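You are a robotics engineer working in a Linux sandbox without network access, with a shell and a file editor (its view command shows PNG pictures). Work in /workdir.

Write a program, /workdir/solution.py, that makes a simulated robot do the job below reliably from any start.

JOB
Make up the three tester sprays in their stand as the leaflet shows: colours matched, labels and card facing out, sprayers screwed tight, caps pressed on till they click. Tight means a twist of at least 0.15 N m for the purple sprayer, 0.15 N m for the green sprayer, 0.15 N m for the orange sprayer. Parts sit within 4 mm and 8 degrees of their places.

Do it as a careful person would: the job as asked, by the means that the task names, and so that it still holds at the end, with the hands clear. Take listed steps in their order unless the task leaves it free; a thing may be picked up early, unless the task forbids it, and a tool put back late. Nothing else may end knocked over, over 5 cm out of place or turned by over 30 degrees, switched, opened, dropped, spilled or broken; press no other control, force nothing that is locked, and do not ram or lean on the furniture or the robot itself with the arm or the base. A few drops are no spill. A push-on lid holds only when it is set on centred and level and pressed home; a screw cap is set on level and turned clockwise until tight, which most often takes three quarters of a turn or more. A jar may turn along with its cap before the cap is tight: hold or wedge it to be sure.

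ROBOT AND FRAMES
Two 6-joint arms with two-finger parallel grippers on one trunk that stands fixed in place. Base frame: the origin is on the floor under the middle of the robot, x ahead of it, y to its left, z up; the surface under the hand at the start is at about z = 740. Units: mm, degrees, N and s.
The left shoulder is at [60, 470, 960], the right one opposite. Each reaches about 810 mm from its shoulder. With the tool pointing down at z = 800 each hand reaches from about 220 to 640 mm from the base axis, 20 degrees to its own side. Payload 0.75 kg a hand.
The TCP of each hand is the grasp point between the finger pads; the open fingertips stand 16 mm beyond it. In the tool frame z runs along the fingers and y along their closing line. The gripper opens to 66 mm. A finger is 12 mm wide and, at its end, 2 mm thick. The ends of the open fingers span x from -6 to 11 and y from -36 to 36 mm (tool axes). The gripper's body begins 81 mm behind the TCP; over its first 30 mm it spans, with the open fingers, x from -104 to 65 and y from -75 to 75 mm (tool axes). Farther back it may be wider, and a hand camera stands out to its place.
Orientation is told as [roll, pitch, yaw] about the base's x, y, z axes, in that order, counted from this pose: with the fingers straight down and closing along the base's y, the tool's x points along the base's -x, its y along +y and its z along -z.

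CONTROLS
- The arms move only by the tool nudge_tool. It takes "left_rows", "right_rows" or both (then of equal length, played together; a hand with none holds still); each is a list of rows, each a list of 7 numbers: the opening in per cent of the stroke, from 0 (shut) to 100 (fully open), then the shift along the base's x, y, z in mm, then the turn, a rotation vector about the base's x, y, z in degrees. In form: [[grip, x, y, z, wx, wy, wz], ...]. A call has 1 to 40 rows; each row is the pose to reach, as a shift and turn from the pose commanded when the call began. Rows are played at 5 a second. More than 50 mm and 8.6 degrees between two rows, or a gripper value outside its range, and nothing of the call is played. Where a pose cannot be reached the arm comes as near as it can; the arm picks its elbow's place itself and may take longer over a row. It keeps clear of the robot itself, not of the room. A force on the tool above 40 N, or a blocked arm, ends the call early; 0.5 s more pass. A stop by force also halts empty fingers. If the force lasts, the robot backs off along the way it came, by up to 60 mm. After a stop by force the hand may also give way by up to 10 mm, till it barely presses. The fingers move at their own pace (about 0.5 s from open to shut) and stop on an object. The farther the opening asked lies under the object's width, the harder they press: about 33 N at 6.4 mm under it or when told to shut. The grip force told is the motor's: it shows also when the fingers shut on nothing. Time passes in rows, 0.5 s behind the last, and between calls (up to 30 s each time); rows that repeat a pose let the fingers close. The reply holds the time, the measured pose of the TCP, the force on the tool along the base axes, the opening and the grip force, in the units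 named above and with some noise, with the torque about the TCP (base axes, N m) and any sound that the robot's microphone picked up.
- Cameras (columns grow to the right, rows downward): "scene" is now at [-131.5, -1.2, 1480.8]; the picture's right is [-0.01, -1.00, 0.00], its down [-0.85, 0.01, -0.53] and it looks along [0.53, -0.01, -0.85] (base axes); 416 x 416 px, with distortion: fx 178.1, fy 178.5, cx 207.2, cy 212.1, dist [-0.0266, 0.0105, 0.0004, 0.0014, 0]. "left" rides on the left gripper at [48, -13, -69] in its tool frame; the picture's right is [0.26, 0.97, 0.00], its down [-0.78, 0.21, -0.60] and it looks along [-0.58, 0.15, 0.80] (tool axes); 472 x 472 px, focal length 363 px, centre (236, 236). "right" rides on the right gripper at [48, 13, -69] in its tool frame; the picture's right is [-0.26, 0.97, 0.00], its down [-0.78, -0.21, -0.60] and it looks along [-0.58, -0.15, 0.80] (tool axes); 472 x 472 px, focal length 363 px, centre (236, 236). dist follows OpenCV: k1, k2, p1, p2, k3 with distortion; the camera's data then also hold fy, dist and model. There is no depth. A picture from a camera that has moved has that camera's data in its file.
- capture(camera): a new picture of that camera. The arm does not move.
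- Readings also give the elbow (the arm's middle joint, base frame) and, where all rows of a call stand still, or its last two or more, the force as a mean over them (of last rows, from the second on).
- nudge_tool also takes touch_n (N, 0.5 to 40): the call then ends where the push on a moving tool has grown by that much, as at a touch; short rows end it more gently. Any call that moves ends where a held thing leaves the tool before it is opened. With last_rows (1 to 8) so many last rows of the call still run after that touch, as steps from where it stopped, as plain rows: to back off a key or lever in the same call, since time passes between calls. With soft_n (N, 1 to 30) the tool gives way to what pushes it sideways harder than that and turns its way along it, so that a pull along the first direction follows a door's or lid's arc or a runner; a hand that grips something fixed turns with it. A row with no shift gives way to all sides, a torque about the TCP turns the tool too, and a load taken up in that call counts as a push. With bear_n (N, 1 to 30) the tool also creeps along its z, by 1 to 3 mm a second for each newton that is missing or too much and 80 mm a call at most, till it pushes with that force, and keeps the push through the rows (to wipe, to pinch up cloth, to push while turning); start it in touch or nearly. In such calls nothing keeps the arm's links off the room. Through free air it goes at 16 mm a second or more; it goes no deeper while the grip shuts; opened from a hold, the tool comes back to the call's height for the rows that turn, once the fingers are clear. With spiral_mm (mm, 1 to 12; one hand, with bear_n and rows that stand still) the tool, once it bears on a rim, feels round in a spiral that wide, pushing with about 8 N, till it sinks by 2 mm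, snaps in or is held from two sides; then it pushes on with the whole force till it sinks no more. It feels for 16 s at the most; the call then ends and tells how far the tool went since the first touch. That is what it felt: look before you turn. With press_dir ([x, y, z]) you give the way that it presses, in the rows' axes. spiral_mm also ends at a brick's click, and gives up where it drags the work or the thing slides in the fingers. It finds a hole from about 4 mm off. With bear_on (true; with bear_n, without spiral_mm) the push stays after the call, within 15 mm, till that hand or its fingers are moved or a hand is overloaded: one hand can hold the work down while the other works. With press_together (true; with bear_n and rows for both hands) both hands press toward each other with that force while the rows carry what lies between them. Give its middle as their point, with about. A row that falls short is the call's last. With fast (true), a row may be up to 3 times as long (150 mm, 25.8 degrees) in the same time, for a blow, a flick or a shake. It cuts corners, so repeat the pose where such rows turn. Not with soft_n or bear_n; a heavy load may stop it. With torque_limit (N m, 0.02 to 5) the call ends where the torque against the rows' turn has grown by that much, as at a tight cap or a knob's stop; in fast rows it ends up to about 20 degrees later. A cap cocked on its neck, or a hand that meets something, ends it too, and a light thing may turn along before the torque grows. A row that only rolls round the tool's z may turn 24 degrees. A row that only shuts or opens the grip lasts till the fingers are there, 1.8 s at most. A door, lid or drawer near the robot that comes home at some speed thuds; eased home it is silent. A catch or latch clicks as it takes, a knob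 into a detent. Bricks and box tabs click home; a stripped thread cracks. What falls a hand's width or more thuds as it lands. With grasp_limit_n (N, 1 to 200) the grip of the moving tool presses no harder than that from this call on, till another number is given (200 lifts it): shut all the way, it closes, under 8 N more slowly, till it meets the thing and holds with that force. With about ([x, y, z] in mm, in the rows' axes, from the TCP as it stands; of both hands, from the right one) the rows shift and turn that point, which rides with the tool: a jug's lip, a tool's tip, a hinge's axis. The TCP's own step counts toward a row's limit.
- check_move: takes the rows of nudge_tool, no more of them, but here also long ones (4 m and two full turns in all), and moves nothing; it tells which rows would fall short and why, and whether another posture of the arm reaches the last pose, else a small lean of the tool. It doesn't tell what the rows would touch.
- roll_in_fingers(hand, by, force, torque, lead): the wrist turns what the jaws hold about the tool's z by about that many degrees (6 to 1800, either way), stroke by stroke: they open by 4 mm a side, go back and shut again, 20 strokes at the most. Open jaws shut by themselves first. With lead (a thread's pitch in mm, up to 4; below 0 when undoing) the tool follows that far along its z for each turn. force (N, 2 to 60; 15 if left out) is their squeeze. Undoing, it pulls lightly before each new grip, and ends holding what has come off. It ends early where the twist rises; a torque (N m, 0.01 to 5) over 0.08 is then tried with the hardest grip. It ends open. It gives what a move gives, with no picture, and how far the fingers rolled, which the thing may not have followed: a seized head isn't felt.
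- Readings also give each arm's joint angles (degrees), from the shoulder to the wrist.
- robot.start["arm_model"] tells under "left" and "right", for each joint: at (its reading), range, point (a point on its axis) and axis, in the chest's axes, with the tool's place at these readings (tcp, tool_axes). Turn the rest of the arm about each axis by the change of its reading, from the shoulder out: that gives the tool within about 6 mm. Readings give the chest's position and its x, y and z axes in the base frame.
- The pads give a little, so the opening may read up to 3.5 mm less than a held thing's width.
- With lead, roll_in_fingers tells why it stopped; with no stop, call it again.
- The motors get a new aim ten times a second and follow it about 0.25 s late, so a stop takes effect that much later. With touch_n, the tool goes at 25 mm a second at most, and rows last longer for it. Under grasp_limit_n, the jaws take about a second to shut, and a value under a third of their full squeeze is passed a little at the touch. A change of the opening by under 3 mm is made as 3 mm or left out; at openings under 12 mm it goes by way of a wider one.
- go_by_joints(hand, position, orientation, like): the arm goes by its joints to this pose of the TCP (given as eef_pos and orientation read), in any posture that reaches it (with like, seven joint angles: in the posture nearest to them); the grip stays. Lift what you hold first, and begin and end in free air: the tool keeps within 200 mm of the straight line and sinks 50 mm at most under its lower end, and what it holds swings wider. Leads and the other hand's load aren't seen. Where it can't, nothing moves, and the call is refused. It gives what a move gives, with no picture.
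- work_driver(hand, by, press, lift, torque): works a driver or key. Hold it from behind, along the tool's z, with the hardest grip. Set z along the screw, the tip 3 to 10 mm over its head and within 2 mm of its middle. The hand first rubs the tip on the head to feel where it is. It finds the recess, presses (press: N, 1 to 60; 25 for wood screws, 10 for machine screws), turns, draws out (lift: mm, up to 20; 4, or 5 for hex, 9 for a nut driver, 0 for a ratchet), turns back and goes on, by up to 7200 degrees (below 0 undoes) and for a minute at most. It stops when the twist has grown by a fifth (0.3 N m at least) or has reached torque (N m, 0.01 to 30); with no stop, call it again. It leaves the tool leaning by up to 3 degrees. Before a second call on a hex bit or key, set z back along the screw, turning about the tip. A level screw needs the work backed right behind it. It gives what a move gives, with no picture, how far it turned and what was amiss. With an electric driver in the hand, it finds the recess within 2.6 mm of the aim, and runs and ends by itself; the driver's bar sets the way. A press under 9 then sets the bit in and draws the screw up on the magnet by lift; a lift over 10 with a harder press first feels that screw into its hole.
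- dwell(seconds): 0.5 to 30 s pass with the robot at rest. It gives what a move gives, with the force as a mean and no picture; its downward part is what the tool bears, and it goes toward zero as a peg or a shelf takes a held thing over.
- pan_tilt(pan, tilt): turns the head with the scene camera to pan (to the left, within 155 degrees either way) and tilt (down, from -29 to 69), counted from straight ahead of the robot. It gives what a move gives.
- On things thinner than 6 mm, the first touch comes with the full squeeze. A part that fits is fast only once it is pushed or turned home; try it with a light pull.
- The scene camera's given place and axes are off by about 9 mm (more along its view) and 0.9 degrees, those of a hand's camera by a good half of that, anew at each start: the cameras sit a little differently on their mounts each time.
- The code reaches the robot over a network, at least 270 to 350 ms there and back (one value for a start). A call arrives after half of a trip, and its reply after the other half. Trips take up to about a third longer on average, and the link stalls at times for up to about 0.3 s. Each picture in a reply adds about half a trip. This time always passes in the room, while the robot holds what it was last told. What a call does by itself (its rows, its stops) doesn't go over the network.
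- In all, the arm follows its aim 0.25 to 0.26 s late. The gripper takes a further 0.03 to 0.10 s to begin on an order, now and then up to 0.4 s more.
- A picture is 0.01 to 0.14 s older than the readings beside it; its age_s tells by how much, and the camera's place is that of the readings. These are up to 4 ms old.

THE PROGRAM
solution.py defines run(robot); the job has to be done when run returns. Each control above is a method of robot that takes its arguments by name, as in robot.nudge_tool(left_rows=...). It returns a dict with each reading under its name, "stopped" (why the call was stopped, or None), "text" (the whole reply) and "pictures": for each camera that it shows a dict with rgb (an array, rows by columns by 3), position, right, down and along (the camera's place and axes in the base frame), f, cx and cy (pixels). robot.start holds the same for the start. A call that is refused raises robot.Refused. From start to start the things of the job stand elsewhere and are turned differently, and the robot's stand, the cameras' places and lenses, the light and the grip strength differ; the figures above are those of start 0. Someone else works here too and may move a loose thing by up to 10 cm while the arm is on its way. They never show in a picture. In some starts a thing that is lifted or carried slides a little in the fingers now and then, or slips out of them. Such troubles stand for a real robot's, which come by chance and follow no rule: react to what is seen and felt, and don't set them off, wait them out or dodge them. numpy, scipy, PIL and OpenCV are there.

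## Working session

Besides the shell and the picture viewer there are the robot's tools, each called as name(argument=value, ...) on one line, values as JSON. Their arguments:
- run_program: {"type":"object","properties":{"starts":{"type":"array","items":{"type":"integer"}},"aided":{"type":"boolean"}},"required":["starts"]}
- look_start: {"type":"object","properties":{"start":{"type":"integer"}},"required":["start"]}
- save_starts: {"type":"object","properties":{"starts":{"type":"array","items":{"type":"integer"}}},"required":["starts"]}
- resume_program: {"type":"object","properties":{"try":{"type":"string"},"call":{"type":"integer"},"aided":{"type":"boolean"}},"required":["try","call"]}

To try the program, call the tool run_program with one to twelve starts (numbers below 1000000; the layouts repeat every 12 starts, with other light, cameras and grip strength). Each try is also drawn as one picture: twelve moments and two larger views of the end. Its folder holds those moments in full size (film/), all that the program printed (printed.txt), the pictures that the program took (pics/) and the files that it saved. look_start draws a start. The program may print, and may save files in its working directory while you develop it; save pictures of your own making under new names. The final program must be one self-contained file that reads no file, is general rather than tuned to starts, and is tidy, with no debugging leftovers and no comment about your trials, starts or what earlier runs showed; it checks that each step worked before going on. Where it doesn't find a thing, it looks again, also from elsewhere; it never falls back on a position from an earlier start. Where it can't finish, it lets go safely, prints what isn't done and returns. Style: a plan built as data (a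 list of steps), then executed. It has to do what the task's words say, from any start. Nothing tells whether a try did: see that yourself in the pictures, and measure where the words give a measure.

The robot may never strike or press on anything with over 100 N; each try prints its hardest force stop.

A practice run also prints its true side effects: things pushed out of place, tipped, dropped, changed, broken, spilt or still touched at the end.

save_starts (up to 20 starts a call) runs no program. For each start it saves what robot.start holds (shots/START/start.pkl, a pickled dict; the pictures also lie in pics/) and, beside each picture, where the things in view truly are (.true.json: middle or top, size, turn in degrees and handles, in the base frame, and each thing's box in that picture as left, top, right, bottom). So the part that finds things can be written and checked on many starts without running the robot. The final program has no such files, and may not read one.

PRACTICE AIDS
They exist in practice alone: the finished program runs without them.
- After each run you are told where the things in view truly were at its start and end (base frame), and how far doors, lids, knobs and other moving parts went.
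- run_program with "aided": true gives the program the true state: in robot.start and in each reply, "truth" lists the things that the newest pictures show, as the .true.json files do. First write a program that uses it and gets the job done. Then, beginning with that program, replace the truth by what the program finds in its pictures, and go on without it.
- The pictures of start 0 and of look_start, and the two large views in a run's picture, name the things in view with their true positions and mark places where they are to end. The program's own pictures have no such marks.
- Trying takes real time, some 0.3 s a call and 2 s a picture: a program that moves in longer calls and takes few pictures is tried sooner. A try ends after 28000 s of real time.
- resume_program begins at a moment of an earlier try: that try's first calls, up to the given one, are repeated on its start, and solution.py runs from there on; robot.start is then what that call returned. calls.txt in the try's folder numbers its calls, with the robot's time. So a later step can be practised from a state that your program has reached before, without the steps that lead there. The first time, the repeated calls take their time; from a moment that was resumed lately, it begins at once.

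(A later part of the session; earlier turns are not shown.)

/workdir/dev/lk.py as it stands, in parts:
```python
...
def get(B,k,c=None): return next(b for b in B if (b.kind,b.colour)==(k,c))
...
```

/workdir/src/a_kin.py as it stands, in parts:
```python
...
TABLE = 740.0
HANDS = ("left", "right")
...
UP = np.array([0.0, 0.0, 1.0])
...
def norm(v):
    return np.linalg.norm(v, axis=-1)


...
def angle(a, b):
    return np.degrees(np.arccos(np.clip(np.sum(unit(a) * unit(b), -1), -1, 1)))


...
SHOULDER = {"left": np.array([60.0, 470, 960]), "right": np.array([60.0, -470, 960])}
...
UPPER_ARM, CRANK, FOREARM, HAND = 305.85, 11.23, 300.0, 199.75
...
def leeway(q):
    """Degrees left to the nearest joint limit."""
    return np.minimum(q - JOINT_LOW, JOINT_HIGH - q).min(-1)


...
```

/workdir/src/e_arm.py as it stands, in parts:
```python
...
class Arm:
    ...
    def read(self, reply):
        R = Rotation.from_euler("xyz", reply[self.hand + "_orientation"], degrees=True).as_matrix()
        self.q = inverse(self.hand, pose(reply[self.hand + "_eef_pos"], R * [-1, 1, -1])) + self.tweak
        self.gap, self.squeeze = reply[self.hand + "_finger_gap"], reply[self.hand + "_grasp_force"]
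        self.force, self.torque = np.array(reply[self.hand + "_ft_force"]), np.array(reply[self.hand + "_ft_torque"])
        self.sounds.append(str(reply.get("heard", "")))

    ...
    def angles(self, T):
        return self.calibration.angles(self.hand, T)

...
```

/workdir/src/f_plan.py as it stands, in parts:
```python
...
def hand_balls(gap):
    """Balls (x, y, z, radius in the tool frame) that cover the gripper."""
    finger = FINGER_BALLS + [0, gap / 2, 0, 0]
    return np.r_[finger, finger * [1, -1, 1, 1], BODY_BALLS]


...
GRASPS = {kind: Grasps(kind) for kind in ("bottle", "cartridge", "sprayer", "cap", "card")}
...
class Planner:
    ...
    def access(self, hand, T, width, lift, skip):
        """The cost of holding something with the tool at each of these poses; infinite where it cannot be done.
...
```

```bash
cd /workdir; cat src/g_bench.py; cat src/i_plan.py
```

```text
# ----------------------------------------------------------------- looking

TOUR = {
    "left": [(-51, 14, 82, 1, 106, -4), (-29, 22, 78, 38, 76, 39), (-37, 34, 58, 35, 70, 66), (-13, 14, 85, 11, 60, 90),
             (2, 0, 109, -8, 56, 142), (-50, -4, 115, 41, 51, 124), (-68, 28, 71, 35, 63, 146), (-56, 35, 62, 40, 58, 134),
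             (-49, 50, 35, 37, 67, 145), (-38, 29, 66, 34, 69, 148), (-51, -10, 117, 8, 80, 39), (-52, 30, 63, -4, 78, -16),
             (-41, 31, 56, -1, 77, -4), (-32, 41, 48, 8, 59, -55), (-31, 28, 66, 20, 68, -111), (-34, 38, 61, -35, 61, -119)],
    "right": [(43, -13, 124, -14, 83, 8), (23, 37, 56, -35, 105, -81), (41, 29, 69, -31, 61, -154), (63, 37, 56, -44, 93, -108),
              (63, 30, 70, -7, 109, 2), (44, 33, 58, -17, 83, 7), (12, 29, 66, 37, 72, 95), (30, 48, 45, 30, 52, 141),
              (5, 40, 52, 25, 64, 159), (-8, 42, 48, 36, 66, 143), (-15, 26, 73, 26, 61, 133), (19, 1, 112, 35, 56, 110),
              (1, -5, 115, 28, 69, 77), (-5, 20, 83, 6, 101, -13)]}


class Bench:
    """What the robot knows of the bench, and how it finds that out."""

    def __init__(self, robot):
        self.calibration, self.bodies, self.doubted = Calibration(), [], set()
        self.arms = {hand: Arm(robot, hand, self.calibration) for hand in HANDS}
        self.planner = self.stand = self.pockets = None
        self.searches = collections.Counter()

    def get(self, kind, colour=None):
        return next((b for b in self.bodies if (b.kind, b.colour) == (kind, colour)), None)

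    def besides(self, part):
        return [b for b in self.bodies if b is not part]

    def other(self, arm):
        return self.arms[HANDS[arm.hand == HANDS[0]]]

    def go(self, arm, q, part=None, grasp=None):
        """Takes an arm, and the part that it holds, to these joint angles."""
        balls, other = hand_balls(max(arm.gap, arm.opening)), self.other(arm)
        if part is not None:
            held = part_balls(part)
            balls = np.r_[balls, np.c_[carry(inv(grasp), held[:, :3]), held[:, 3]]]
        path, clear = self.planner.beside(other.bodies(other.q)).way(arm.hand, arm.q, q, balls, [part])
        if not clear and q is not PARKED:
            raise Trouble(f"the {arm.hand} arm has no clear way")
        arm.follow(path)

    def park(self, arm):
        if not arm.parked:
            self.go(arm, PARKED)

    def travel(self, arm, q, part=None, grasp=None):
        """Goes there once the other arm is out of the way."""
        self.park(self.other(arm))
        self.go(arm, q, part, grasp)

    def look(self, arm):
        view, other = arm.look(), self.other(arm)
        view.other_arm = other.bodies(other.q)
        return view

    def tour(self):
        """Pictures of the whole bench."""
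        views = []
        for arm in self.arms.values():
            for q in [*np.array(TOUR[arm.hand], float), PARKED]:
                if self.planner is None:
                    arm.follow([q])
                else:
                    self.travel(arm, q)
                views += [arm.look()] if q is not PARKED else []
        return views

    def survey(self):
        """Calibrates the cameras and finds the things."""
        self.bodies.clear()
        for arm in self.arms.values():
            arm.reset(PARKED)
        views = self.tour()
        self.calibration.take_in(views)
        cloud = self.calibration.from_features()
        place = outline_places(views, SHAPES["stand", None], [POCKET_TOP], np.arange(-30, 31, 3.0))[0][1]
        self.stand = Body("stand", None, place)
        fit(self.stand, views, [], (4, 4, 4, 0.5, 0.5, 3))
        yaw = heading(self.stand.T[:3, 0])
        self.stand.T = pose([*self.stand.p[:2], TABLE], rz(yaw))
        self.calibration.from_edges(self.stand, [], (10, 7, 5, 3, 2, 2))
        self.bodies.append(self.stand)
        for kind, level in (("high rack", 60), ("low rack", 22)):
            rack, score = find_fixture(views, kind, level, yaw + np.array([-4, 0, 4]), self.bodies)
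            self.bodies += [rack] * int(score > 0.5)
        merit, foot, card = find_card(views, self.bodies)
        note("card", card, merit=merit)
        self.bodies += [foot, card] * int(merit > 1.45)
        self.pockets = read_pockets(views, self.stand, self.bodies)
        self.stand.shape = stand_shape(self.pockets)
        bottles = [bottle for score, bottle in find_bottles(views, self.bodies, standing_bottles(views))[:3] if score > 0.35]
        self.bodies += bottles
        for bottle in bottles:
            self.refit(bottle, views, (1, 1, 0.7, 0.3, 0.3, 8), 0)
        for colour in range(3):
            self.bodies += [part for merit, part in guess_round_parts(views, colour, ROUND, self.bodies) if merit > 1.2]
        clutter = Clutter(views, carry(self.calibration.trunk(), cloud), self.bodies)
        self.planner = Planner(self.calibration, self.bodies, clutter)
        self.calibration.take_in([])

    def looks(self, part, count, facing=None, far=NEAR):
        """Pictures of a part from several sides."""
        views, points = [], carry(part.T, part.shape.edges[::4, :3])
        for _ in range(count):
            hand, q = self.planner.viewpoint(part, points, self.arms, [v.eye for v in views], facing, far)
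            self.travel(self.arms[hand], q)
            if self.arms[hand].opening < OPEN:
                self.arms[hand].jaws(OPEN)
            views.append(self.arms[hand].look())
        return views

    def refit(self, part, views, spread, play):
        """Corrects a part's pose by new pictures, and tells how well it agrees with them."""
        believed = part.T
        score = fit(part, views, self.bodies, spread, WIDE, play)
        for shift in np.r_[np.eye(3), -np.eye(3)] * 2 * spread[:3] if score < 0.55 else ():
            other = part.at(shifted(believed, shift))
            better = fit(other, views, self.besides(part), spread, WIDE, play)
            if better > score + 0.06:
                score, part.T = better, other.T
        if part.kind == "bottle" and score > 0.25 and read_label(views, part, self.bodies):
            score = fit(part, views, self.bodies, spread, WIDE[2:], play)
        if part.kind == "cap" and score > 0.3 and looks_reversed(views, part, self.bodies):
            part.T = end_for_end(part).T
        if part.kind == "cartridge" and part.axis[2] < 0.9:
            turned = end_for_end(part)
            if fit(turned, views, self.besides(part), spread, WIDE, play) > score + 0.05:
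                part.T = turned.T
        return score

    def confirm(self, part):
        """Measures a part in new pictures, and strikes it from the known ones unless they show it. Returns the pictures."""
        self.doubted.discard(part)
        self.bodies[:] = self.besides(part) + [part]
        views = self.looks(part, 3)
        score = self.refit(part, views, (3, 3, 3, 4, 4, 6), 0.5)
        note("locate", part, score=score)
        if score < 0.36:
            self.bodies.remove(part)
        return views

    def spot(self, kind, colour, views):
        """Adds such a part to the known ones if the views show it anywhere and a closer look bears that out."""
        if kind == "bottle":
            places = standing_bottles(views) + lying_bottles(views, self.bodies)
            guesses = [bottle for score, bottle in find_bottles(views, self.bodies, places)
                       if score > 0.25 and self.planner.clutter.distance(bottle.core[None]) > 0]
        elif kind == "card":
            merit, foot, card = find_card(views, self.besides(self.get("foot")))
            guesses = [card] * int(merit > 1.45)
            if guesses:
                self.bodies[:] = self.besides(self.get("foot")) + [foot]
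        else:
            guesses = [part for merit, part in guess_round_parts(views, colour, (kind,), self.bodies) if merit > 1.1]
        for part in guesses[:3]:
            note("spotted", part)
            with contextlib.suppress(Trouble):
                self.confirm(part)
            if part in self.bodies:
                return True
        return False

    def search(self, kind, colour):
        """Looks for a part on the whole bench, then closely round each thing that may hide it, then patch by patch."""
        self.searches[kind, colour] += 1
        hiders = [b for b in self.bodies if b.kind in ("stand", "high rack", "low rack", "foot")]
        patches = [Body("bottle", None, pose([x, y, TABLE])) for x in (720, 290, 500) for y in range(290, -600, -210)]
        sights = [self.tour] + [functools.partial(self.looks, place, 5) for place in hiders] + [
            functools.partial(self.looks, place, 4, far=FAR) for place in patches]
        for sight in sights if self.searches[kind, colour] <= 2 else ():
            with contextlib.suppress(Trouble), self.planner.keeping_high():
                if self.spot(kind, colour, sight()):
                    self.searches[kind, colour] = 0
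                    return
        raise Trouble(f"the {Body(kind, colour, pose())} is nowhere to be seen")

    def locate(self, part):
        """Looks where a part was last, and then round that place."""
        below = part.at(pose([*part.p[:2], TABLE]))
        with self.planner.keeping_high():
            views = self.confirm(part)
            if part not in self.bodies:
                self.spot(part.kind, part.colour, views + self.looks(below, 4, far=FAR))


# --------------------------------------------------------------------- job

Step = collections.namedtuple("Step", "action kind outcome")    # each is done for all parts of its kind
PLAN = [
    Step("make_room", "sprayer", None),
    Step("make_room", "cartridge", None),
    Step("make_room", "cap", None),
    Step("place", "bottle", "in its pocket with the label out"),
    Step("place", "cartridge", "in its bottle"),
    Step("screw", "sprayer", "screwed tight"),
    Step("click", "cap", "pressed on"),
    Step("place", "card", "in its slot"),
    Step("inspect", "bottle", "seen in its place at the end"),
    Step("inspect", "cap", "seen in its place at the end"),
    Step("inspect", "card", "seen in its place at the end")]
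ATTEMPTS = 5


class Job(Handling):
    """The actions of the plan. Each may be repeated, and raises Trouble unless it has worked."""

    def __init__(self, robot):
        super().__init__(robot)
        self.troubles = (Trouble, robot.Refused, ValueError, IndexError)
        self.mounted, self.clicked = {}, set()

    def loose(self):
        return [b for b in self.bodies if b.kind in FITTINGS and not self.at_home(b) and b not in self.mounted.values()]

    def find(self, kind, colour):
        """The part, after a new look at all whose places are in doubt."""
        while self.doubted:
            self.locate(next(iter(self.doubted)))
        twins = [b for b in self.bodies if b.kind == "bottle" and self.get(b.kind, b.colour) is not b]
        for bottle in twins + [self.get(b.kind, b.colour) for b in twins]:
            bottle.colour, bottle.shape = None, SHAPES["bottle", None]
        for _ in range(5):
            if self.get(kind, colour) is not None:
                return self.get(kind, colour)
            if kind == "bottle" and self.get(kind) is not None:
                self.identify(self.get(kind))
            else:
                self.search(kind, colour)
        raise Trouble(f"the {Body(kind, colour, pose())} cannot be made out")

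    def identify(self, bottle):
        """Looks for the bottle's label on each face; where none shows, moves it into the open."""
        for face in sorted(np.r_[bottle.T[:3, :2].T, -bottle.T[:3, :2].T], key=lambda face: -face[0]):
            if read_label(self.looks(bottle, 1, face), bottle, self.bodies):
                note("identified", bottle)
                return
        self.hop(bottle, None)

    def hop(self, part, goal, depth=0):
        """Moves the part to the goal, or to a rest on the way there; or else moves what hinders that."""
        leg = self.planner.route(part, goal)
        note("route", part, cost=leg.cost, hand=leg.hand, lean=angle(leg.first[:3, 2], -UP), to=leg.place[:3, 3])
        if leg.cost < np.inf:
            self.take(part, leg)
            self.put(leg.place, leg.place @ leg.last, leg.place is goal)
            return
        ends = np.array([part.middle] + ([] if goal is None else [goal[:3, 3]]))
        others = sorted((b for b in self.loose() if b is not part and b.kind != "card"),
                        key=lambda b: norm(b.middle - ends).min())
        for count in range(1, min(len(others), 3) + 1) if depth < 2 else ():
            if self.planner.without(others[:count]).route(part, goal).cost < np.inf:
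                self.hop(others[count - 1], None, depth + 1)
                return
        leg = self.planner.last_resort(part) if part.kind in TOPMOST else leg
        note("last resort", part, cost=leg.cost, hand=leg.hand)
        if leg.cost == np.inf:
            self.doubted.add(part)
            raise Trouble(f"there is no way to move the {part}")
        self.take(part, leg)
        self.set_aside()

    def make_room(self, kind, colour):
        """Moves a part into the open if it lies in the stand, or would be hard to reach once that is filled."""
        filling = [Body(k, c, pose()) for k in ("bottle", "sprayer") for c in range(3)]
        filling = [body.at(self.home(body)) for body in filling]
        for _ in range(3):
            part = self.find(kind, colour)
            earlier = [b for b in self.bodies if b.kind in list(FITTINGS)[:list(FITTINGS).index(kind)]]
            later = self.planner.without(earlier).beside(filling).grasp_costs(part, part.T, [part]).min()
            unfilled = self.planner.without(earlier).grasp_costs(part, part.T, [part]).min()
            room = self.planner.without(self.bodies).beside(filling).room(shifted(part.T, 10 * UP), part_balls(part))
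            if room > 6 and later <= unfilled + 4:
                return
            self.hop(part, None)

    def place(self, kind, colour):
        for _ in range(7):
            part = self.find(kind, colour)
            if not self.at_home(self.holder(part)):
                raise Trouble(f"what is to hold the {part} is not in its place")
            if self.at_home(part):
                return part
            self.hop(part, self.goal(part))
        raise Trouble(f"the {part} does not get to its place")

    def screw(self, kind, colour):
        if colour in self.mounted:
            self.gauge(self.mounted[colour])
        else:
            self.mounted[colour] = self.place(kind, colour)
        sprayer = self.mounted[colour]
        try:
            if angle(sprayer.axis, UP) > 4:
                self.straighten(sprayer)
            self.tighten(sprayer)
        finally:
            self.doubted.discard(sprayer)
        if not self.gauge(sprayer):
            raise Trouble(f"the {sprayer} is not upright and screwed down")

    def click(self, kind, colour):
        cap = self.place(kind, colour)
        self.press(cap)
        if self.snaps() <= len(self.clicked):
            raise Trouble(f"the {cap} did not click")
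        self.clicked.add(colour)
        self.doubted.discard(cap)

    def inspect(self, kind, colour):
        part = self.find(kind, colour)
        score = self.refit(part, self.looks(part, 2, -self.stand.T[:3, 0]), (2, 2, 2, 2, 2, 4), 0.5)
        note("inspect", part, score=score, off=offset(part.T, self.home(part)))
        if score < 0.3 or not self.at_home(part):
            self.doubted.add(part)
            raise Trouble(f"the {part} is not in its place")

    def recover(self):
        """Puts down what is held, and takes both arms out of the way."""
        for _ in range(3):
            with contextlib.suppress(*self.troubles):
                if self.hold is not None:
                    self.set_aside()
        for arm in self.arms.values():
            with contextlib.suppress(*self.troubles):
                if not arm.parked and self.planner is not None:
                    self.let_go(None, arm)
        for arm in self.arms.values():
            with contextlib.suppress(*self.troubles):
                if self.planner is not None:
                    self.park(arm)
                arm.reset(PARKED)
                arm.jaws(OPEN)

    def attempt(self, action, *arguments):
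        """Tries an action once, and tells whether it worked."""
        try:
            getattr(self, action)(*arguments)
            snap(" ".join(map(str, (action, *arguments))))
            return True
        except self.troubles as trouble:
            print(f"Setback: {trouble}.")
            if not isinstance(trouble, Trouble): traceback.print_exc(file=__import__("sys").stdout)
            self.recover()
            snap("recovered")
            return False

    def work(self, plan):
        """Carries out the plan, and returns what is not done."""
        if self.planner is None and not any(self.attempt("survey") for _ in range(3)):
            return ["the bench could not be made out"]
        undone = []
        for action, kind, outcome in plan:
            colours = [None] if kind == "card" else [0, 1, 2]
            for _ in range(ATTEMPTS if outcome else 2):
                colours = [colour for colour in colours if not self.attempt(action, kind, colour)]
            undone += [f"the {Body(kind, colour, pose())} is not {outcome}" for colour in colours if outcome]
        for arm in self.arms.values():
            self.attempt("park", arm)
        return undone
```

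```bash
cd /workdir; cat src/h_job.py; cat dev/full.py dev/rec.py dev/dry.py
```

```text
# ---------------------------------------------------------------- handling

Fitting = collections.namedtuple("Fitting", "height rest squeeze gates")    # final height, first rest above it, N
Gate = collections.namedtuple("Gate", "kind mouth play")    # what the part enters, how far above its final height
FITTINGS = {
    "bottle": Fitting(POCKET_FLOOR, 0, 28, [Gate("stand", POCKET_TOP - POCKET_FLOOR, 1.6)]),
    "cartridge": Fitting(POCKET_FLOOR + NECK_TOP - FLANGE, 0, 15, [Gate("bottle", FLANGE, 1.2)]),
    "sprayer": Fitting(POCKET_FLOOR + 80, 4.8, 20, [Gate("cartridge", 77, 2.0), Gate("bottle", NECK_TOP - 80, 1.2)]),
    "cap": Fitting(POCKET_FLOOR + 80 + COLLAR_TOP, 1.7, 12, [Gate("sprayer", 20, 1.4)]),
    "card": Fitting(SLOT_FLOOR, 0, 20, [Gate("stand", SLOT_TOP - SLOT_FLOOR, 1.4)])}
TIGHT = 0.2    # N m beyond the wrist's own friction
SLIDES = [pose()] + [pose(shift) for shift in ([0, 0, 6], [0, 0, 12], [0, 0, -6], [6, 0, 0], [-6, 0, 0])] + [
    pose(PAD - 6 * UP, ry(turn)) @ pose(6 * UP - PAD) for turn in (-24, -12, 12, 24)]


def held_doubt(part, tool, shift, turn):
    """How sure a part's pose in the fingers is, as an information matrix."""
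    at_pads = np.eye(6)
    at_pads[:3, 3:] = np.radians(np.cross(np.eye(3), carry(tool, PAD - 5 * UP) - part.p)).T
    spread = np.array([shift, 0.7, shift, 0.7 * turn, turn, 0.7 * turn])
    rows = block_diag(tool[:3, :3].T, tool[:3, :3].T) @ at_pads / spread[:, None]
    return rows.T @ rows


def squared(grasp):
    """The grasp once the pads have turned the part parallel to themselves."""
    pad, closing = carry(grasp, PAD - 4 * UP), grasp[:3, 1]
    return pose(pad, rot(unit(np.cross(closing, UP)) * (angle(closing, UP) - 90))) @ pose(-pad) @ grasp


class Hold:
    """An arm with a part in its fingers; grasp is the tool's pose in the part's frame."""

    def __init__(self, arm, part, grasp):
        self.arm, self.part, self.grasp = arm, part, grasp
        self.width, self.origin = arm.gap, (part.T, arm.T)

    @property
    def T(self):
        return self.arm.T @ inv(self.grasp)

    @property
    def tip(self):
        """The part's lower end, in the tool frame."""
        return carry(inv(self.grasp), self.part.shape.bounds[0] * UP)

    def tool_pose(self, place, wanted):
        """The tool's pose with the part at the place; a round part is turned to bring it near the wanted one."""
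        if self.part.kind not in ROUND:
            return place @ self.grasp
        turn = place[:3, :3].T @ wanted[:3, :3] @ self.grasp[:3, :3].T
        return place @ pose(R=rz(np.degrees(np.arctan2(turn[1, 0] - turn[0, 1], turn[0, 0] + turn[1, 1])))) @ self.grasp


class Handling(Bench):
    """Takes parts and puts them down."""
    hold = None

    def home(self, part):
        """Where the part is to end."""
        if part is self.stand:
            return part.T
        x, y = (SLOT_X, 0) if part.kind == "card" else (0, POCKET_YS[self.pockets.index(part.colour)])
        return self.stand.T @ pose([x, y, FITTINGS[part.kind].height])

    def holder(self, part, gate=0):
        kind = FITTINGS[part.kind].gates[gate].kind
        return self.stand if kind == "stand" else self.get(kind, part.colour)

    def goal(self, part, gate=-1):
        """Its home, moved onto the axis of the part that it goes into or over."""
        goal = self.home(part)
        if part.kind in ROUND:
            goal[:2, 3] = self.holder(part, gate).core[:2]
        return goal

    def at_home(self, part):
        if part is self.stand:
            return True
        if part is None or (part.kind == "bottle" and part.colour is None) or not self.at_home(self.holder(part)):
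            return False
        miss = offset(part.T, self.goal(part))
        turn = angle(part.axis, UP) if part.kind in ROUND else norm(miss[3:])
        return norm(miss[:2]) < 5 and -4 < miss[2] < FITTINGS[part.kind].rest + 3.5 and turn < 8

    def look(self, arm):
        """A new picture. Loose parts that it should show, and does not, come into doubt."""
        view, held = super().look(arm), self.hold and self.hold.part
        if held:
            held.T = self.hold.T
        for part in self.besides(held):
            if part.kind in ROUND and norm(part.p - view.eye) < 420 and not self.at_home(part):
                points = carry(part.T, np.outer(part.shape.waist + np.linspace(-5, 5, 6), UP))
                if view.shows(points, self.besides(part)).all() and part.colour not in view.pick(view.tints, view.project(points)):
                    if part not in self.doubted: note("suspect", part)
                    self.doubted.add(part)
        return view

    def widest(self, part, T, width):
        """The widest opening with which the fingers can come to this pose."""
        stops = T @ pose(np.outer([0, -BACK_OFF / 2, -BACK_OFF], UP))
        gaps = np.minimum(width + np.array([30, 22, 15, 9]), OPEN)
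        rooms = np.array([self.planner.room(stops, hand_balls(gap), [part], 6).min() for gap in gaps])
        return gaps[np.argmax(rooms > rooms.max() - 0.5)]

    def above(self, arm, T, height):
        """The pose raised by that much, or as far as the arm reaches."""
        raised = shifted(T, np.outer(np.linspace(height, 0, 9), UP))
        return raised[np.argmax(leeway(arm.angles(raised)) > 1)]

    def approach(self, part, arm, grasp, width):
        """Brings the open fingers before the part, and measures it from there."""
        near = part.T @ grasp @ pose(-BACK_OFF * UP)
        self.travel(arm, arm.angles(self.above(arm, near, 45)))
        self.doubted.add(part)
        if arm.gap < OPEN - 3 and self.planner.room(arm.T, hand_balls(OPEN)) > 5:
            arm.jaws(OPEN)
        views = [self.look(arm)]
        arm.opening = self.widest(part, part.T @ grasp, width)
        arm.line(near)
        views.append(self.look(arm))
        believed, upright = part.T, abs(part.axis[2]) > 0.995
        score = self.refit(part, views, (2, 2, 1.2, 2 - 1.6 * upright, 2 - 1.6 * upright, 3), 0.3)
        note("approach", part, score=score, moved=offset(part.T, believed))
        if score < 0.35 or norm(offset(part.T, believed)[3:]) > 30:
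            part.T = believed
            raise Trouble(f"the {part} is not as it was")

    def grip(self, part, arm, T, width, force):
        """Shuts the fingers on the part with the tool at this pose."""
        arm.settle(T, 1.0, PAD, 3)
        arm.jaws(0, force)
        if arm.squeeze < 0.6 * force:
            arm.jaws(0, force)
        if not max(width - 4.5, -1) < arm.gap < width + 3:
            raise Trouble(f"the fingers missed the {part}")

    def let_go(self, part, arm):
        """Opens the fingers and draws them back."""
        arm.jaws(min(self.widest(part, arm.T, arm.gap), arm.gap + 16))
        self.hold = None
        arm.line(arm.T @ pose(-BACK_OFF * UP), pace=0.5)
        clear = self.above(arm, arm.T, 30)
        arm.opening = max(arm.opening, OPEN * (self.planner.room(np.array([arm.T, clear]), hand_balls(OPEN)).min() > 5))
        arm.line(clear)

    def take(self, part, leg):
        """Grips the part and lifts it."""
        arm = self.arms[leg.hand]
        self.approach(part, arm, leg.first, leg.width)
        arm.settle(part.T @ leg.first @ pose(-14 * UP), 1.5, PAD, 2)
        self.grip(part, arm, part.T @ leg.first, leg.width, FITTINGS[part.kind].squeeze)
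        aside = carry(inv(arm.T) @ part.T @ leg.first, PAD) * [0, 1, 0]
        self.hold = Hold(arm, part, squared(inv(part.T) @ arm.T @ pose(aside)))
        arm.line(self.above(arm, arm.T, max(LIFT[part.kind], 45)), pace=0.4)
        self.measure([arm])

    def measure(self, arms, holder=None):
        """Measures how the part sits in the fingers. Returns how the holder is shifted in the same pictures."""
        hold, part, views = self.hold, self.hold.part, [self.look(arm) for arm in arms]
        tool, tries = views[0].tool, []
        for slide in SLIDES:
            part.T = tool @ slide @ inv(hold.grasp)
            score = fit(part, views, self.bodies, held_doubt(part, tool, len(arms), 1.5 * len(arms)), WIDE, 1.2)
            tries.append((score + 0.07 * (not tries), part.T))
        score, part.T = max(tries, key=lambda pair: pair[0])
        if hold.arm.gap < 1.2 and (hold.width > 1.8 or score < 0.25):
            note("lost", part, score=score, gap=hold.arm.gap)
            part.T, self.hold = shifted(hold.T, (TABLE + 25 - carry(hold.T, hold.part.shape.blocks[0, :3])[2]) * UP), None
            raise Trouble(f"the {part} is no longer in the fingers")
        if score < 0.25 or hold.arm.gap < hold.width - 2.5:
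            note("blind", part, score=score, gap=hold.arm.gap)
            part.T = part.T if score > 0.35 else hold.T
            if holder is not None:
                raise Trouble(f"the {part} has shifted in the fingers")
        shift, scores = np.zeros(3), None
        if holder is not None:
            believed = holder.T
            scores = fit_together([(part, held_doubt(part, tool, 2, 3)), (holder, (2.2, 2.2, 1.8, 0.3, 0.3, 1))],
                                  views, self.bodies, WIDE[1:], 1.2)
            shift, holder.T = carry(holder.T @ inv(believed), part.p) - part.p, believed
        note("measure", part, k=int(np.argmax([t[0] for t in tries])), score=score, both=np.round(scores or 0, 2).tolist(), moved=offset(inv(tool) @ part.T, inv(hold.grasp)), shift=shift, gap=hold.arm.gap)
        hold.grasp = inv(part.T) @ tool
        return shift

    def call_helper(self, place, wanted):
        """Brings the other hand's camera to where it sees the held part go to the place."""
        arm, part, helper = self.hold.arm, self.hold.part, self.other(self.hold.arm)
        planner = self.planner.beside(arm.bodies(arm.q) + arm.bodies(arm.angles(self.hold.tool_pose(place, wanted))))
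        points = part.shape.edges[::4, :3]
        points = np.r_[carry(shifted(place, FITTINGS[part.kind].gates[0].mouth * UP), points), carry(place, points)]
        eye = (arm.T @ MOUNT[arm.hand])[:3, 3]
        _, q = planner.viewpoint(part, points, {helper.hand: helper}, [eye], None if part.kind in ROUND else -place[:3, 0])
        helper.opening = OPEN
        self.go(helper, q)
        return helper

    def lower(self, T, start, end):
        """Lowers the tool from start to end above the pose T. Returns the height at which it stays."""
        arm = self.hold.arm
        heights = np.r_[start - 7, np.linspace(start - 13, end, max(int((start - end - 3) / 18) + 1, 1) + 1)]
        for height in sorted({max(height, end) for height in heights}, reverse=True):
            arm.line(shifted(T, height * UP), pace=0.3)
            reached = (carry(arm.T, self.hold.tip) - carry(T, self.hold.tip))[2]
            note("down", height=height, off=carry(arm.T, self.hold.tip) - carry(shifted(T, height * UP), self.hold.tip), force=arm.force)
            if reached > height + 5:
                break
        return reached

    def centre(self, place, wanted, height, arms, holder, play):
        """Holds the part that high over the place, as the holder shows it. Returns the tool's pose at the place."""
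        hold = self.hold
        for _ in arms:
            T = hold.tool_pose(shifted(place, self.measure(arms, holder)), wanted)
            if norm(carry(hold.arm.T, hold.tip) - carry(shifted(T, height * UP), hold.tip)) < play * 0.4:
                break
            hold.arm.settle(shifted(T, height * UP), play * 0.45, hold.tip)
        return T

    def put(self, place, wanted, final=False):
        """Sets the held part down, at its home or on a rest, and lets go."""
        hold, arm, part = self.hold, self.hold.arm, self.hold.part
        _, rest, _, gates = FITTINGS[part.kind]
        if final:
            holders, places = zip(*((self.holder(part, k), self.goal(part, k)) for k in range(len(gates))))
        elif part.kind == "card":
            holders, places = [self.get("foot")], [place]
        else:
            rest, gates, holders, places = 0, [Gate("table", 2, 3)], [None], [place]
        height = gates[0].mouth + 22
        self.travel(arm, arm.angles(self.above(arm, hold.tool_pose(place, wanted), height)), part, hold.grasp)
        part.T = hold.T
        arms, k = [arm] + ([self.call_helper(place, wanted)] if holders[0] else []), 0
        for attempt in range(10):
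            aside = rz(137.0 * attempt)[:, 0] * gates[k].play * 0.6 * (attempt > 1 + k)
            height = min(height, gates[k].mouth + 3)
            T = self.centre(shifted(places[k], aside), wanted, height, arms, holders[k], gates[k].play)
            height = self.lower(T, height, gates[k + 1].mouth + 3 if gates[k + 1:] else rest - 2.5)
            if height < rest + 4.5:
                miss = -self.measure(arms, holders[k]) + part.p - places[k][:3, 3]
                note("seated", part, miss=miss)
                if miss[2] < rest + 4 and norm(miss[:2]) < 5 or not holders[k]:
                    break
                height = gates[k].mouth
            if gates[k + 1:] and height < gates[k + 1].mouth + 6:
                k += 1
            else:
                k -= k > 0 and height > gates[k].mouth + 6
                height = min(height + 5, gates[k].mouth + 3)
                arm.line(shifted(T, height * UP), pace=0.3)
        else:
            raise Trouble(f"the {part} does not go into its place")
        self.let_go(part, arm)
        part.T = hold.tool_pose(shifted(places[k], [*miss[:2], rest]), wanted) @ inv(hold.grasp)
        spread = (2, 2, 2, 0.5, 0.5, 4) if holders[k] else (1, 1, 0.4, 0.3, 0.3, 3)
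        score = self.refit(part, [self.look(a) for a in arms], spread, 1.0)
        note("put", part, score=score, off=part.p - place[:3, 3], lean=angle(part.axis, place[:3, 2]))
        if score > 0.45:
            self.doubted.discard(part)

    def set_aside(self):
        """Puts the held part on a rest, or else back where it was."""
        hold, arm, part = self.hold, self.hold.arm, self.hold.part
        self.measure([arm])
        arm.line(self.above(arm, arm.T, LIFT[part.kind] * (part.p[2] < TABLE + 170)), pace=0.4)
        place, wanted = self.planner.best_rest(part, arm.hand, hold.grasp, hold.width) or hold.origin
        self.put(place, wanted)

    def gauge(self, sprayer):
        """Measures a sprayer on its bottle, and tells whether it is upright and screwed down."""
        views, seat = self.looks(sprayer, 2), self.goal(sprayer)
        tries = [(sprayer.at(shifted(seat, rise * UP)), 0.5) for rise in (0, FITTINGS["sprayer"].rest)]
        tries += [(sprayer.at(seat @ pose(-80 * UP, rz(turn) @ ry(10) @ rz(-turn)) @ pose(82 * UP)), 3) for turn in range(0, 360, 45)]
        scores = [fit(body, views, self.besides(sprayer), (2, 2, 3, lean, lean, 1), WIDE, 0.3) - 0.03 * lean for body, lean in tries]
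        sprayer.T = tries[np.argmax(scores)][0].T
        note("screwed", sprayer, rise=sprayer.p[2] - seat[2, 3], lean=angle(sprayer.axis, UP), scores=np.round(scores, 2).tolist())
        return max(scores) > 0.3 and sprayer.p[2] - seat[2, 3] < 2.6 and angle(sprayer.axis, UP) < 4

    def straighten(self, sprayer):
        """Sets a bottle that leans in its pocket upright, by the sprayer's collar."""
        hand, grasps = self.planner.stroke(sprayer)
        arm, upright = self.arms[hand], pose([*self.home(sprayer)[:2, 3], sprayer.p[2] - 2])
        self.approach(sprayer, arm, grasps[0], 31)
        self.grip(sprayer, arm, sprayer.T @ grasps[0], 31, 20)
        arm.settle(upright @ grasps[0], 1.5, PAD, 2)
        sprayer.T = upright
        self.let_go(sprayer, arm)

    def tighten(self, sprayer):
        """Screws the sprayer down in strokes, till the twist is high in two grips in a row."""
        sprayer.T = pose(sprayer.p)
        hand, grasps = self.planner.stroke(sprayer)
        arm, twists, firm = self.arms[hand], [], False
        self.approach(sprayer, arm, grasps[0], 31)
        poses = pose(sprayer.p) @ grasps
        path = arm.angles(shifted(poses, -np.outer(1 + np.arange(len(poses)) / 24, UP)))
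        for _ in range(4 + 200 // (len(path) - 1)):
            self.grip(sprayer, arm, poses[0], 31, 27)
            k, width, was_firm, firm = 0, arm.gap, firm, False
            while k < len(path) - 1 and not firm and arm.gap > width - 1.2:
                steps = path[k + 1:k + (3 if was_firm and k < 8 else 5)]
                stopped = arm.follow(steps, torque_limit=TIGHT + 0.08)
                k += len(steps)
                twists.append(arm.torque[2])
                firm = stopped or twists[-1] > TIGHT + np.clip(np.median(twists), 0.03, 0.08)
                if firm: note("firm", sprayer, k=k, n=len(twists), stopped=stopped, twist=twists[-1], true=tr(sprayer))
            if firm and was_firm and k <= 8:
                note("tight", sprayer, hand=hand, lean=angle(poses[0, :3, 2], -UP), n=len(twists), base=np.median(twists), last=np.round(twists[-4:], 2).tolist())
                self.let_go(sprayer, arm)
                return
            arm.jaws(44)
            arm.follow(arm.angles(poses[k::-1]))
        note("loose", sprayer, twists=np.round(twists, 2).tolist())
        raise Trouble(f"the {sprayer} does not get tight")

    def snaps(self):
        return sum("snap" in sound or "click" in sound for arm in self.arms.values() for sound in arm.sounds)

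    def press(self, cap):
        """Presses on the cap with shut fingers, harder and harder till it clicks."""
        cap.T = pose(cap.p)
        hand, grasp = self.planner.poke(cap)
        arm, snaps = self.arms[hand], self.snaps()
        self.approach(cap, arm, grasp, 36)
        T = pose(cap.p) @ grasp
        arm.jaws(0)
        arm.settle(shifted(T, 4 * UP), 0.8, PAD)
        for force in (4, 10, 14, 18, 22):
            arm.follow([arm.angles(shifted(T, -2 * UP))], pace=0.4, push=np.array([0, 0, -force, 0, 0, 0.0]))
            note("press", cap, force=force, off=offset(arm.T, T)[:3], felt=arm.force, true=tr(cap))
            if self.snaps() > snaps:
                break
        arm.line(shifted(T, 30 * UP), pace=0.4)
        arm.jaws(OPEN)
def run(robot):
  import io,sys
  r=Rec(robot);plan=PLAN;out=sys.stdout;sys.stdout=open('out.txt','w',1)
  try:
    j=r.job=Job(r)
    if BLOB:
        restore(j,BLOB);plan=PLAN[FIRST:]
    undone=j.work(plan[:LAST])
  except Capped: undone=['CAPPED']
  except Exception: undone=['CRASH'];traceback.print_exc(file=sys.stdout)
  finally: r.save();sys.stdout.close();sys.stdout=out
  print('UNDONE',undone,'setbacks',open('out.txt').read().count('Setback'))

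# ---- dev recorder
import pickle,time,traceback,base64,zlib
np.set_printoptions(precision=1,suppress=True,linewidth=200)
class Capped(BaseException): pass
class Rec:
    def __init__(s,robot):
        global REC
        REC=s;s.robot=robot;s.Refused=robot.Refused;s.start=robot.start;s.log=[('start',{},s.slim(robot.start),0)];s.t0=time.time();s.looks=[];s.snaps={};s.truth=None;s.job=None;s.base=0;s.clock=0
    def slim(s,o):
        o={k:v for k,v in o.items() if k not in('pictures','arm_model')}
        if 'text' in o: o['text']='\n'.join(l for l in o['text'].split('\n') if l.split(':')[0] not in o and 'joints allow' not in l)
        return o
    def __getattr__(s,name):
        def call(**k):
            if len(s.log)>CAP: raise Capped()
            try: o=getattr(s.robot,name)(**k)
            except s.Refused as e:
                s.log.append((name,k,{'refused':str(e)},time.time()-s.t0));raise
            s.log.append((name,k,s.slim(o),time.time()-s.t0));s.truth=o.get('truth') if name=='capture' else None;s.clock=o.get('clock',s.clock)
            if s.log[-1][2].get('text','').strip() and name!='capture': print('   [%d] >>'%s.n,s.log[-1][2]['text'].strip()[:300].replace('\n',' / '))
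            if o.get('stopped'): print('   [%d] stopped:'%s.n,o['stopped'])
            if 'heard' in o: print('   [%d] heard'%s.n,o['heard'])
            return o
        return call
    @property
    def n(s): return s.base+len(s.log)-1
    def save(s): pickle.dump(dict(log=s.log,looks=s.looks,snaps=s.snaps,field=s.job.planner.clutter.field.astype(np.float16) if s.job and s.job.planner else None),open('log.pkl','wb'))
def bodies_state(job): return [(b.kind,b.colour,b.T.copy()) for b in job.bodies]
def snap(tag):
    j=REC.job;c=j.calibration;K=c.KEPT
    if j.planner is None or tag.startswith('park') or any(s['call']==REC.n for s in REC.snaps.values()): return
    tag=str(REC.n)+' '+tag
    REC.snaps[tag]=dict(call=REC.n,x=c.x[:K].copy(),info=np.linalg.inv(np.linalg.inv(c.info)[:K,:K]),bodies=bodies_state(j),pockets=j.pockets,
        arms={h:{k:v for k,v in a.__dict__.items() if k not in('robot','calibration')} for h,a in j.arms.items()},extra=dict(clicked=set(j.clicked)),mounted={c:j.bodies.index(b) for c,b in j.mounted.items() if b in j.bodies},doubted=[j.bodies.index(b) for b in j.doubted if b in j.bodies])
    for a in REC.snaps[tag]['arms'].values(): a['sounds']=[s for s in a['sounds'] if s]
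    print(f'== {tag} t={REC.clock:.0f}')
def restore(job,blob):
    S,filled=pickle.loads(zlib.decompress(base64.b64decode(blob)));c=job.calibration;c.x=np.array(S['x']);c.mean=c.x.copy();c.info=np.array(S['info']);REC.base=S['call']
    job.bodies[:]=[Body(k,col,np.array(T)) for k,col,T in S['bodies']];job.stand=job.bodies[0];job.pockets=S['pockets'];job.__dict__.update(S['extra']);job.doubted={job.bodies[i] for i in S['doubted']};job.stand.shape=stand_shape(job.pockets);job.mounted={c:job.bodies[i] for c,i in S.get('mounted',{}).items()}
    for h,a in job.arms.items(): a.__dict__.update(S['arms'][h])
    C=Clutter.__new__(Clutter);C.field=ndimage.distance_transform_edt(~filled,10.)-5;job.planner=Planner(c,job.bodies,C)
_look=Arm.look
def look(arm):
    v=_look(arm);REC.looks.append(dict(call=REC.n,hand=v.hand,gap=v.gap,T=v.T.copy(),tool=v.tool.copy(),bodies=bodies_state(REC.job),truth=REC.truth));return v
Arm.look=look
TNAMES={**{('bottle',i):b+' tester bottle' for i,b in enumerate(('lavender','lime','sandal'))},('card',None):'tester card',
 **{(k,i):c+n for i,c in enumerate(COLOURS) for n,k in((' scent cartridge','cartridge'),(' sprayer','sprayer'),(' spray cap','cap'))}}
def note(what,part=None,**k):
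    s=f'[{REC.n}] {what} {part or ""} '+' '.join(f'{a}={v:.2f}' if isinstance(v,(float,np.floating)) else f'{a}={v}' for a,v in k.items())
    for t in REC.truth or []:
        if part is not None and t['name']==TNAMES.get((part.kind,part.colour)):
            s+=f" TRUE mine-{part.middle-t['centre']} tilt {t['tilt']}/{angle(part.axis,UP):.1f} yaw {t['yaw']:.0f}"+(f"/{wrap(heading(part.T[:3,0])-90):.0f}" if part.kind in('bottle','card') else '')
    print(s)
def tr(part):
    for t in REC.log[-1][2].get('truth') or []:
        if t['name']==TNAMES.get((part.kind,part.colour)): return f"{t['centre']} y{t['yaw']:.0f} t{t['tilt']}"
exec(open('/workdir/dev/lk.py').read().split("if __name__")[0])
import traceback
OUT=[]
def note(what,part=None,**k):
    if what=='route': OUT.append(f"{str(part)[0]}{part.kind[:3]}:{k['cost']:.0f}{k['hand'][0]}{k['lean']:.0f}"+('' if k['to'][2]>TABLE+5 and abs(k['to'][2]-755)>4 else '>'))
def snap(t): pass
def tr(p): pass
class Fake:
    start={h+k:v for h in HANDS for k,v in(('_orientation',[0,0,0]),('_eef_pos',[300,0,1000]),('_finger_gap',66),('_grasp_force',0),('_ft_force',[0,0,0]),('_ft_torque',[0,0,0]))};start['text']='';Refused=KeyError
def load(run,call=None,cls=None):
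    D=pickle.load(open(f'/workdir/dev/sv/{run}.pkl' if call is None else f'/workdir/runs/{run}/log.pkl','rb'));S=[s for s in D['snaps'].values() if call in(None,s['call'])][0]
    j=(cls or Dry)(Fake);c=j.calibration;c.x=np.array(S['x']);j.bodies[:]=[Body(k,col,np.array(T)) for k,col,T in S['bodies']];j.stand=j.bodies[0];j.pockets=S['pockets']
    C=Clutter.__new__(Clutter);C.field=D['field'].astype(float);j.planner=Planner(c,j.bodies,C)
    for a in j.arms.values(): a.q=PARKED.copy()
    j.truth={}
    for e in D['log'][:S['call']+1]:
        for t in e[2].get('truth') or []:
            if t['name'] in NAMES: j.truth[NAMES[t['name']]]=t
    return j
class Dry(Job):
    def take(s,part,leg): s.hold=Hold(s.arms[leg.hand],part,leg.first if leg.last is None else leg.last);s.hold.width=leg.width
    def put(s,place,wanted,final=0): s.hold.part.T=place;s.hold=None
    def set_aside(s): h=s.hold;s.put(*s.planner.best_rest(h.part,h.arm.hand,h.grasp,h.width),None)
    def screw(s,k,c): p=s.place(k,c);h,g=s.planner.stroke(p);OUT.append(f'T{h[0]}{5*len(g)-5}')
    def click(s,k,c): s.planner.poke(s.place(k,c))
    def inspect(s,*a): pass
    def recover(s): s.doubted.clear()
    def park(s,a): pass
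    def identify(s,b):
        (k,c),t=min(((n,t) for n,t in s.truth.items() if n[0]=='bottle'),key=lambda x:norm(b.middle-x[1]['centre']));b.colour=c;b.shape=SHAPES[k,c];b.T=pose(b.p,truepose(t)[:3,:3])
    def search(s,k,c): s.bodies.append(Body(k,c,truepose(s.truth[k,c])))
if __name__=='__main__':
  for st in sys.argv[2:]:
    j=load(f'019_start{st}');L=int(st)%12
    if sys.argv[1]=='see':
        o=[]
        for n,t in j.truth.items():
            b=j.get(*n)
            if b is None: o.append(f'MISSING {n} {t["centre"]}');continue
            e=norm(b.middle-t['centre']);a=abs(angle(b.axis,UP)-t['tilt']);y=abs(wrap(heading(b.T[:3,0])-90-t['yaw'])) if n[0] in('bottle','card') else 0
            if e>6.5 or a>7 or y>7: o.append(f'{b} off {e:.0f} {a:.0f} {y:.0f}')
        print(L,len(j.bodies),[str(b) for b in j.bodies if b.colour is None][1:],j.pockets,o)
    else:
        OUT.clear();t=time.time();ATTEMPTS=2;u=j.work(PLAN);print(L,'%.0fs'%(time.time()-t),' '.join(OUT),u,flush=True)
```

```bash
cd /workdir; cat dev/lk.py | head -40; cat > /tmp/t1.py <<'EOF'
exec(open('/workdir/dev/dry.py').read().split("if __name__=='__main__'")[0])
j=load('020_start95',978)
for b in j.bodies: print(b,b.p,b.axis)
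cap=j.get('cap',1)
G=GRASPS['cap']
for hand in HANDS:
    ok=np.isfinite(G.costs)
    T=(cap.T@G.poses[ok]).reshape(-1,4,4)
    print(hand,len(T))
    m=(T[:,2,2]<0.05)&(norm(T[:,:3,3]-HAND*T[:,:3,2]-SHOULDER[hand])<615)
    print(' reach',m.sum())
    T=T[m]
    q=j.calibration.angles(hand,T)
    print(' leeway',(leeway(q)>2).sum())
    T=T[leeway(q)>2]
    print(' tilt',np.unique(angle(T[:,:3,2],-UP).round()))
    balls=hand_balls(25.5+9)
    room=(T[:,2,:3]@balls[:,:3].T-balls[:,3]).min(1)+T[:,2,3]-TABLE+3
    print(' table room',np.sort(room)[::-1][:10])
    print(' room',np.sort(j.planner.room(T,balls,[cap],14))[::-1][:10])
    print(' costs',np.isfinite(j.planner.access(hand,T,25.5,32,None)).sum(), np.isfinite(j.planner.access(hand,T,25.5,32,[cap])).sum())
EOF
python3 /tmp/t1.py
```

```text
exec(open('/workdir/dev/ld.py').read())
def looks(run):
    "dict call -> view (posed as in the run) with bodies before the look, truth"
    run='/workdir/runs/'+run;D=pickle.load(open(run+'/log.pkl','rb'))
    fs=sorted([f for f in glob.glob(run+'/pics/*.png') if not f.endswith('scene.png') and '/000_' not in f],key=lambda f:int(os.path.basename(f).split('_')[0]))
    fs=fs[len(fs)-len(D['looks']):]
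    class Lazy(dict):
        def __missing__(s,c):
            k=s.calls.index(c);l=D['looks'][k];v=View(l['hand'],loadpic(fs[k]),l['gap']);v.T=l['T'];v.tool=l['tool'];v.call=c
            v.bodies=[Body(*b) for b in l['bodies']];v.truth={NAMES[t['name']]:t for t in l['truth'] or [] if t['name'] in NAMES};v.info=l;s[c]=v;return v
    L=Lazy();L.calls=[l['call'] for l in D['looks']];L.D=D;return L
def get(B,k,c=None): return next(b for b in B if (b.kind,b.colour)==(k,c))
if __name__=='__main__':
    ims=[]
    for a in sys.argv[2:]:
        run,cs=a.split(':');L=looks(run)
        for c in cs.split(','):
            v=L[int(c.rstrip('o'))];im=draw(v,v.bodies if c.endswith('o') else [],1,c.endswith('o'));cv2.putText(im,c,(5,20),0,.6,(255,255,0),2);ims.append(im)
    n=int(sys.argv[1]);sheet([ims[i:i+n] for i in range(0,len(ims),n)])
stand [ 503.11 -163.15  740.  ] [0. 0. 1.]
high rack [ 502.72 -428.3   739.3 ] [0.01 0.   1.  ]
low rack [ 502.9  -353.21  739.62] [ 0. -0.  1.]
foot [ 402.98 -163.19  739.56] [0.01 0.   1.  ]
card [ 402.38 -163.05  745.78] [-0.01 -0.    1.  ]
green bottle [ 503.28 -162.44  746.19] [ 0. -0.  1.]
purple bottle [502.94 -88.4  745.64] [0. 0. 1.]
orange bottle [ 502.61 -238.28  745.65] [0.01 0.   1.  ]
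purple cap [502.04 -89.29 853.45] [-0.   -0.01  1.  ]
purple sprayer [503.41 -88.38 825.64] [-0.  0.  1.]
purple cartridge [501.81 -89.4  802.98] [-0. -0.  1.]
green sprayer [ 503.83 -163.14  825.59] [-0.  0.  1.]
green cartridge [ 503.38 -163.56  803.47] [-0.   -0.01  1.  ]
orange cap [615.18 139.5  739.19] [-0.01 -0.01  1.  ]
orange sprayer [ 503.08 -238.28  825.51] [0.01 0.   1.  ]
orange cartridge [ 502.2  -237.81  802.64] [-0. -0.  1.]
green cap [628.56 -25.88 739.42] [-0.01 -0.    1.  ]
left 2592
 reach 117
 leeway 0
 tilt []
 table room []
 room []
 costs 0 0
right 2592
 reach 210
 leeway 5
 tilt [51. 61.]
 table room [ 11.31  11.26  -4.22  -4.33 -30.49]
 room [-14.29 -21.92 -39.97 -40.55 -42.78]
 costs 0 0
```

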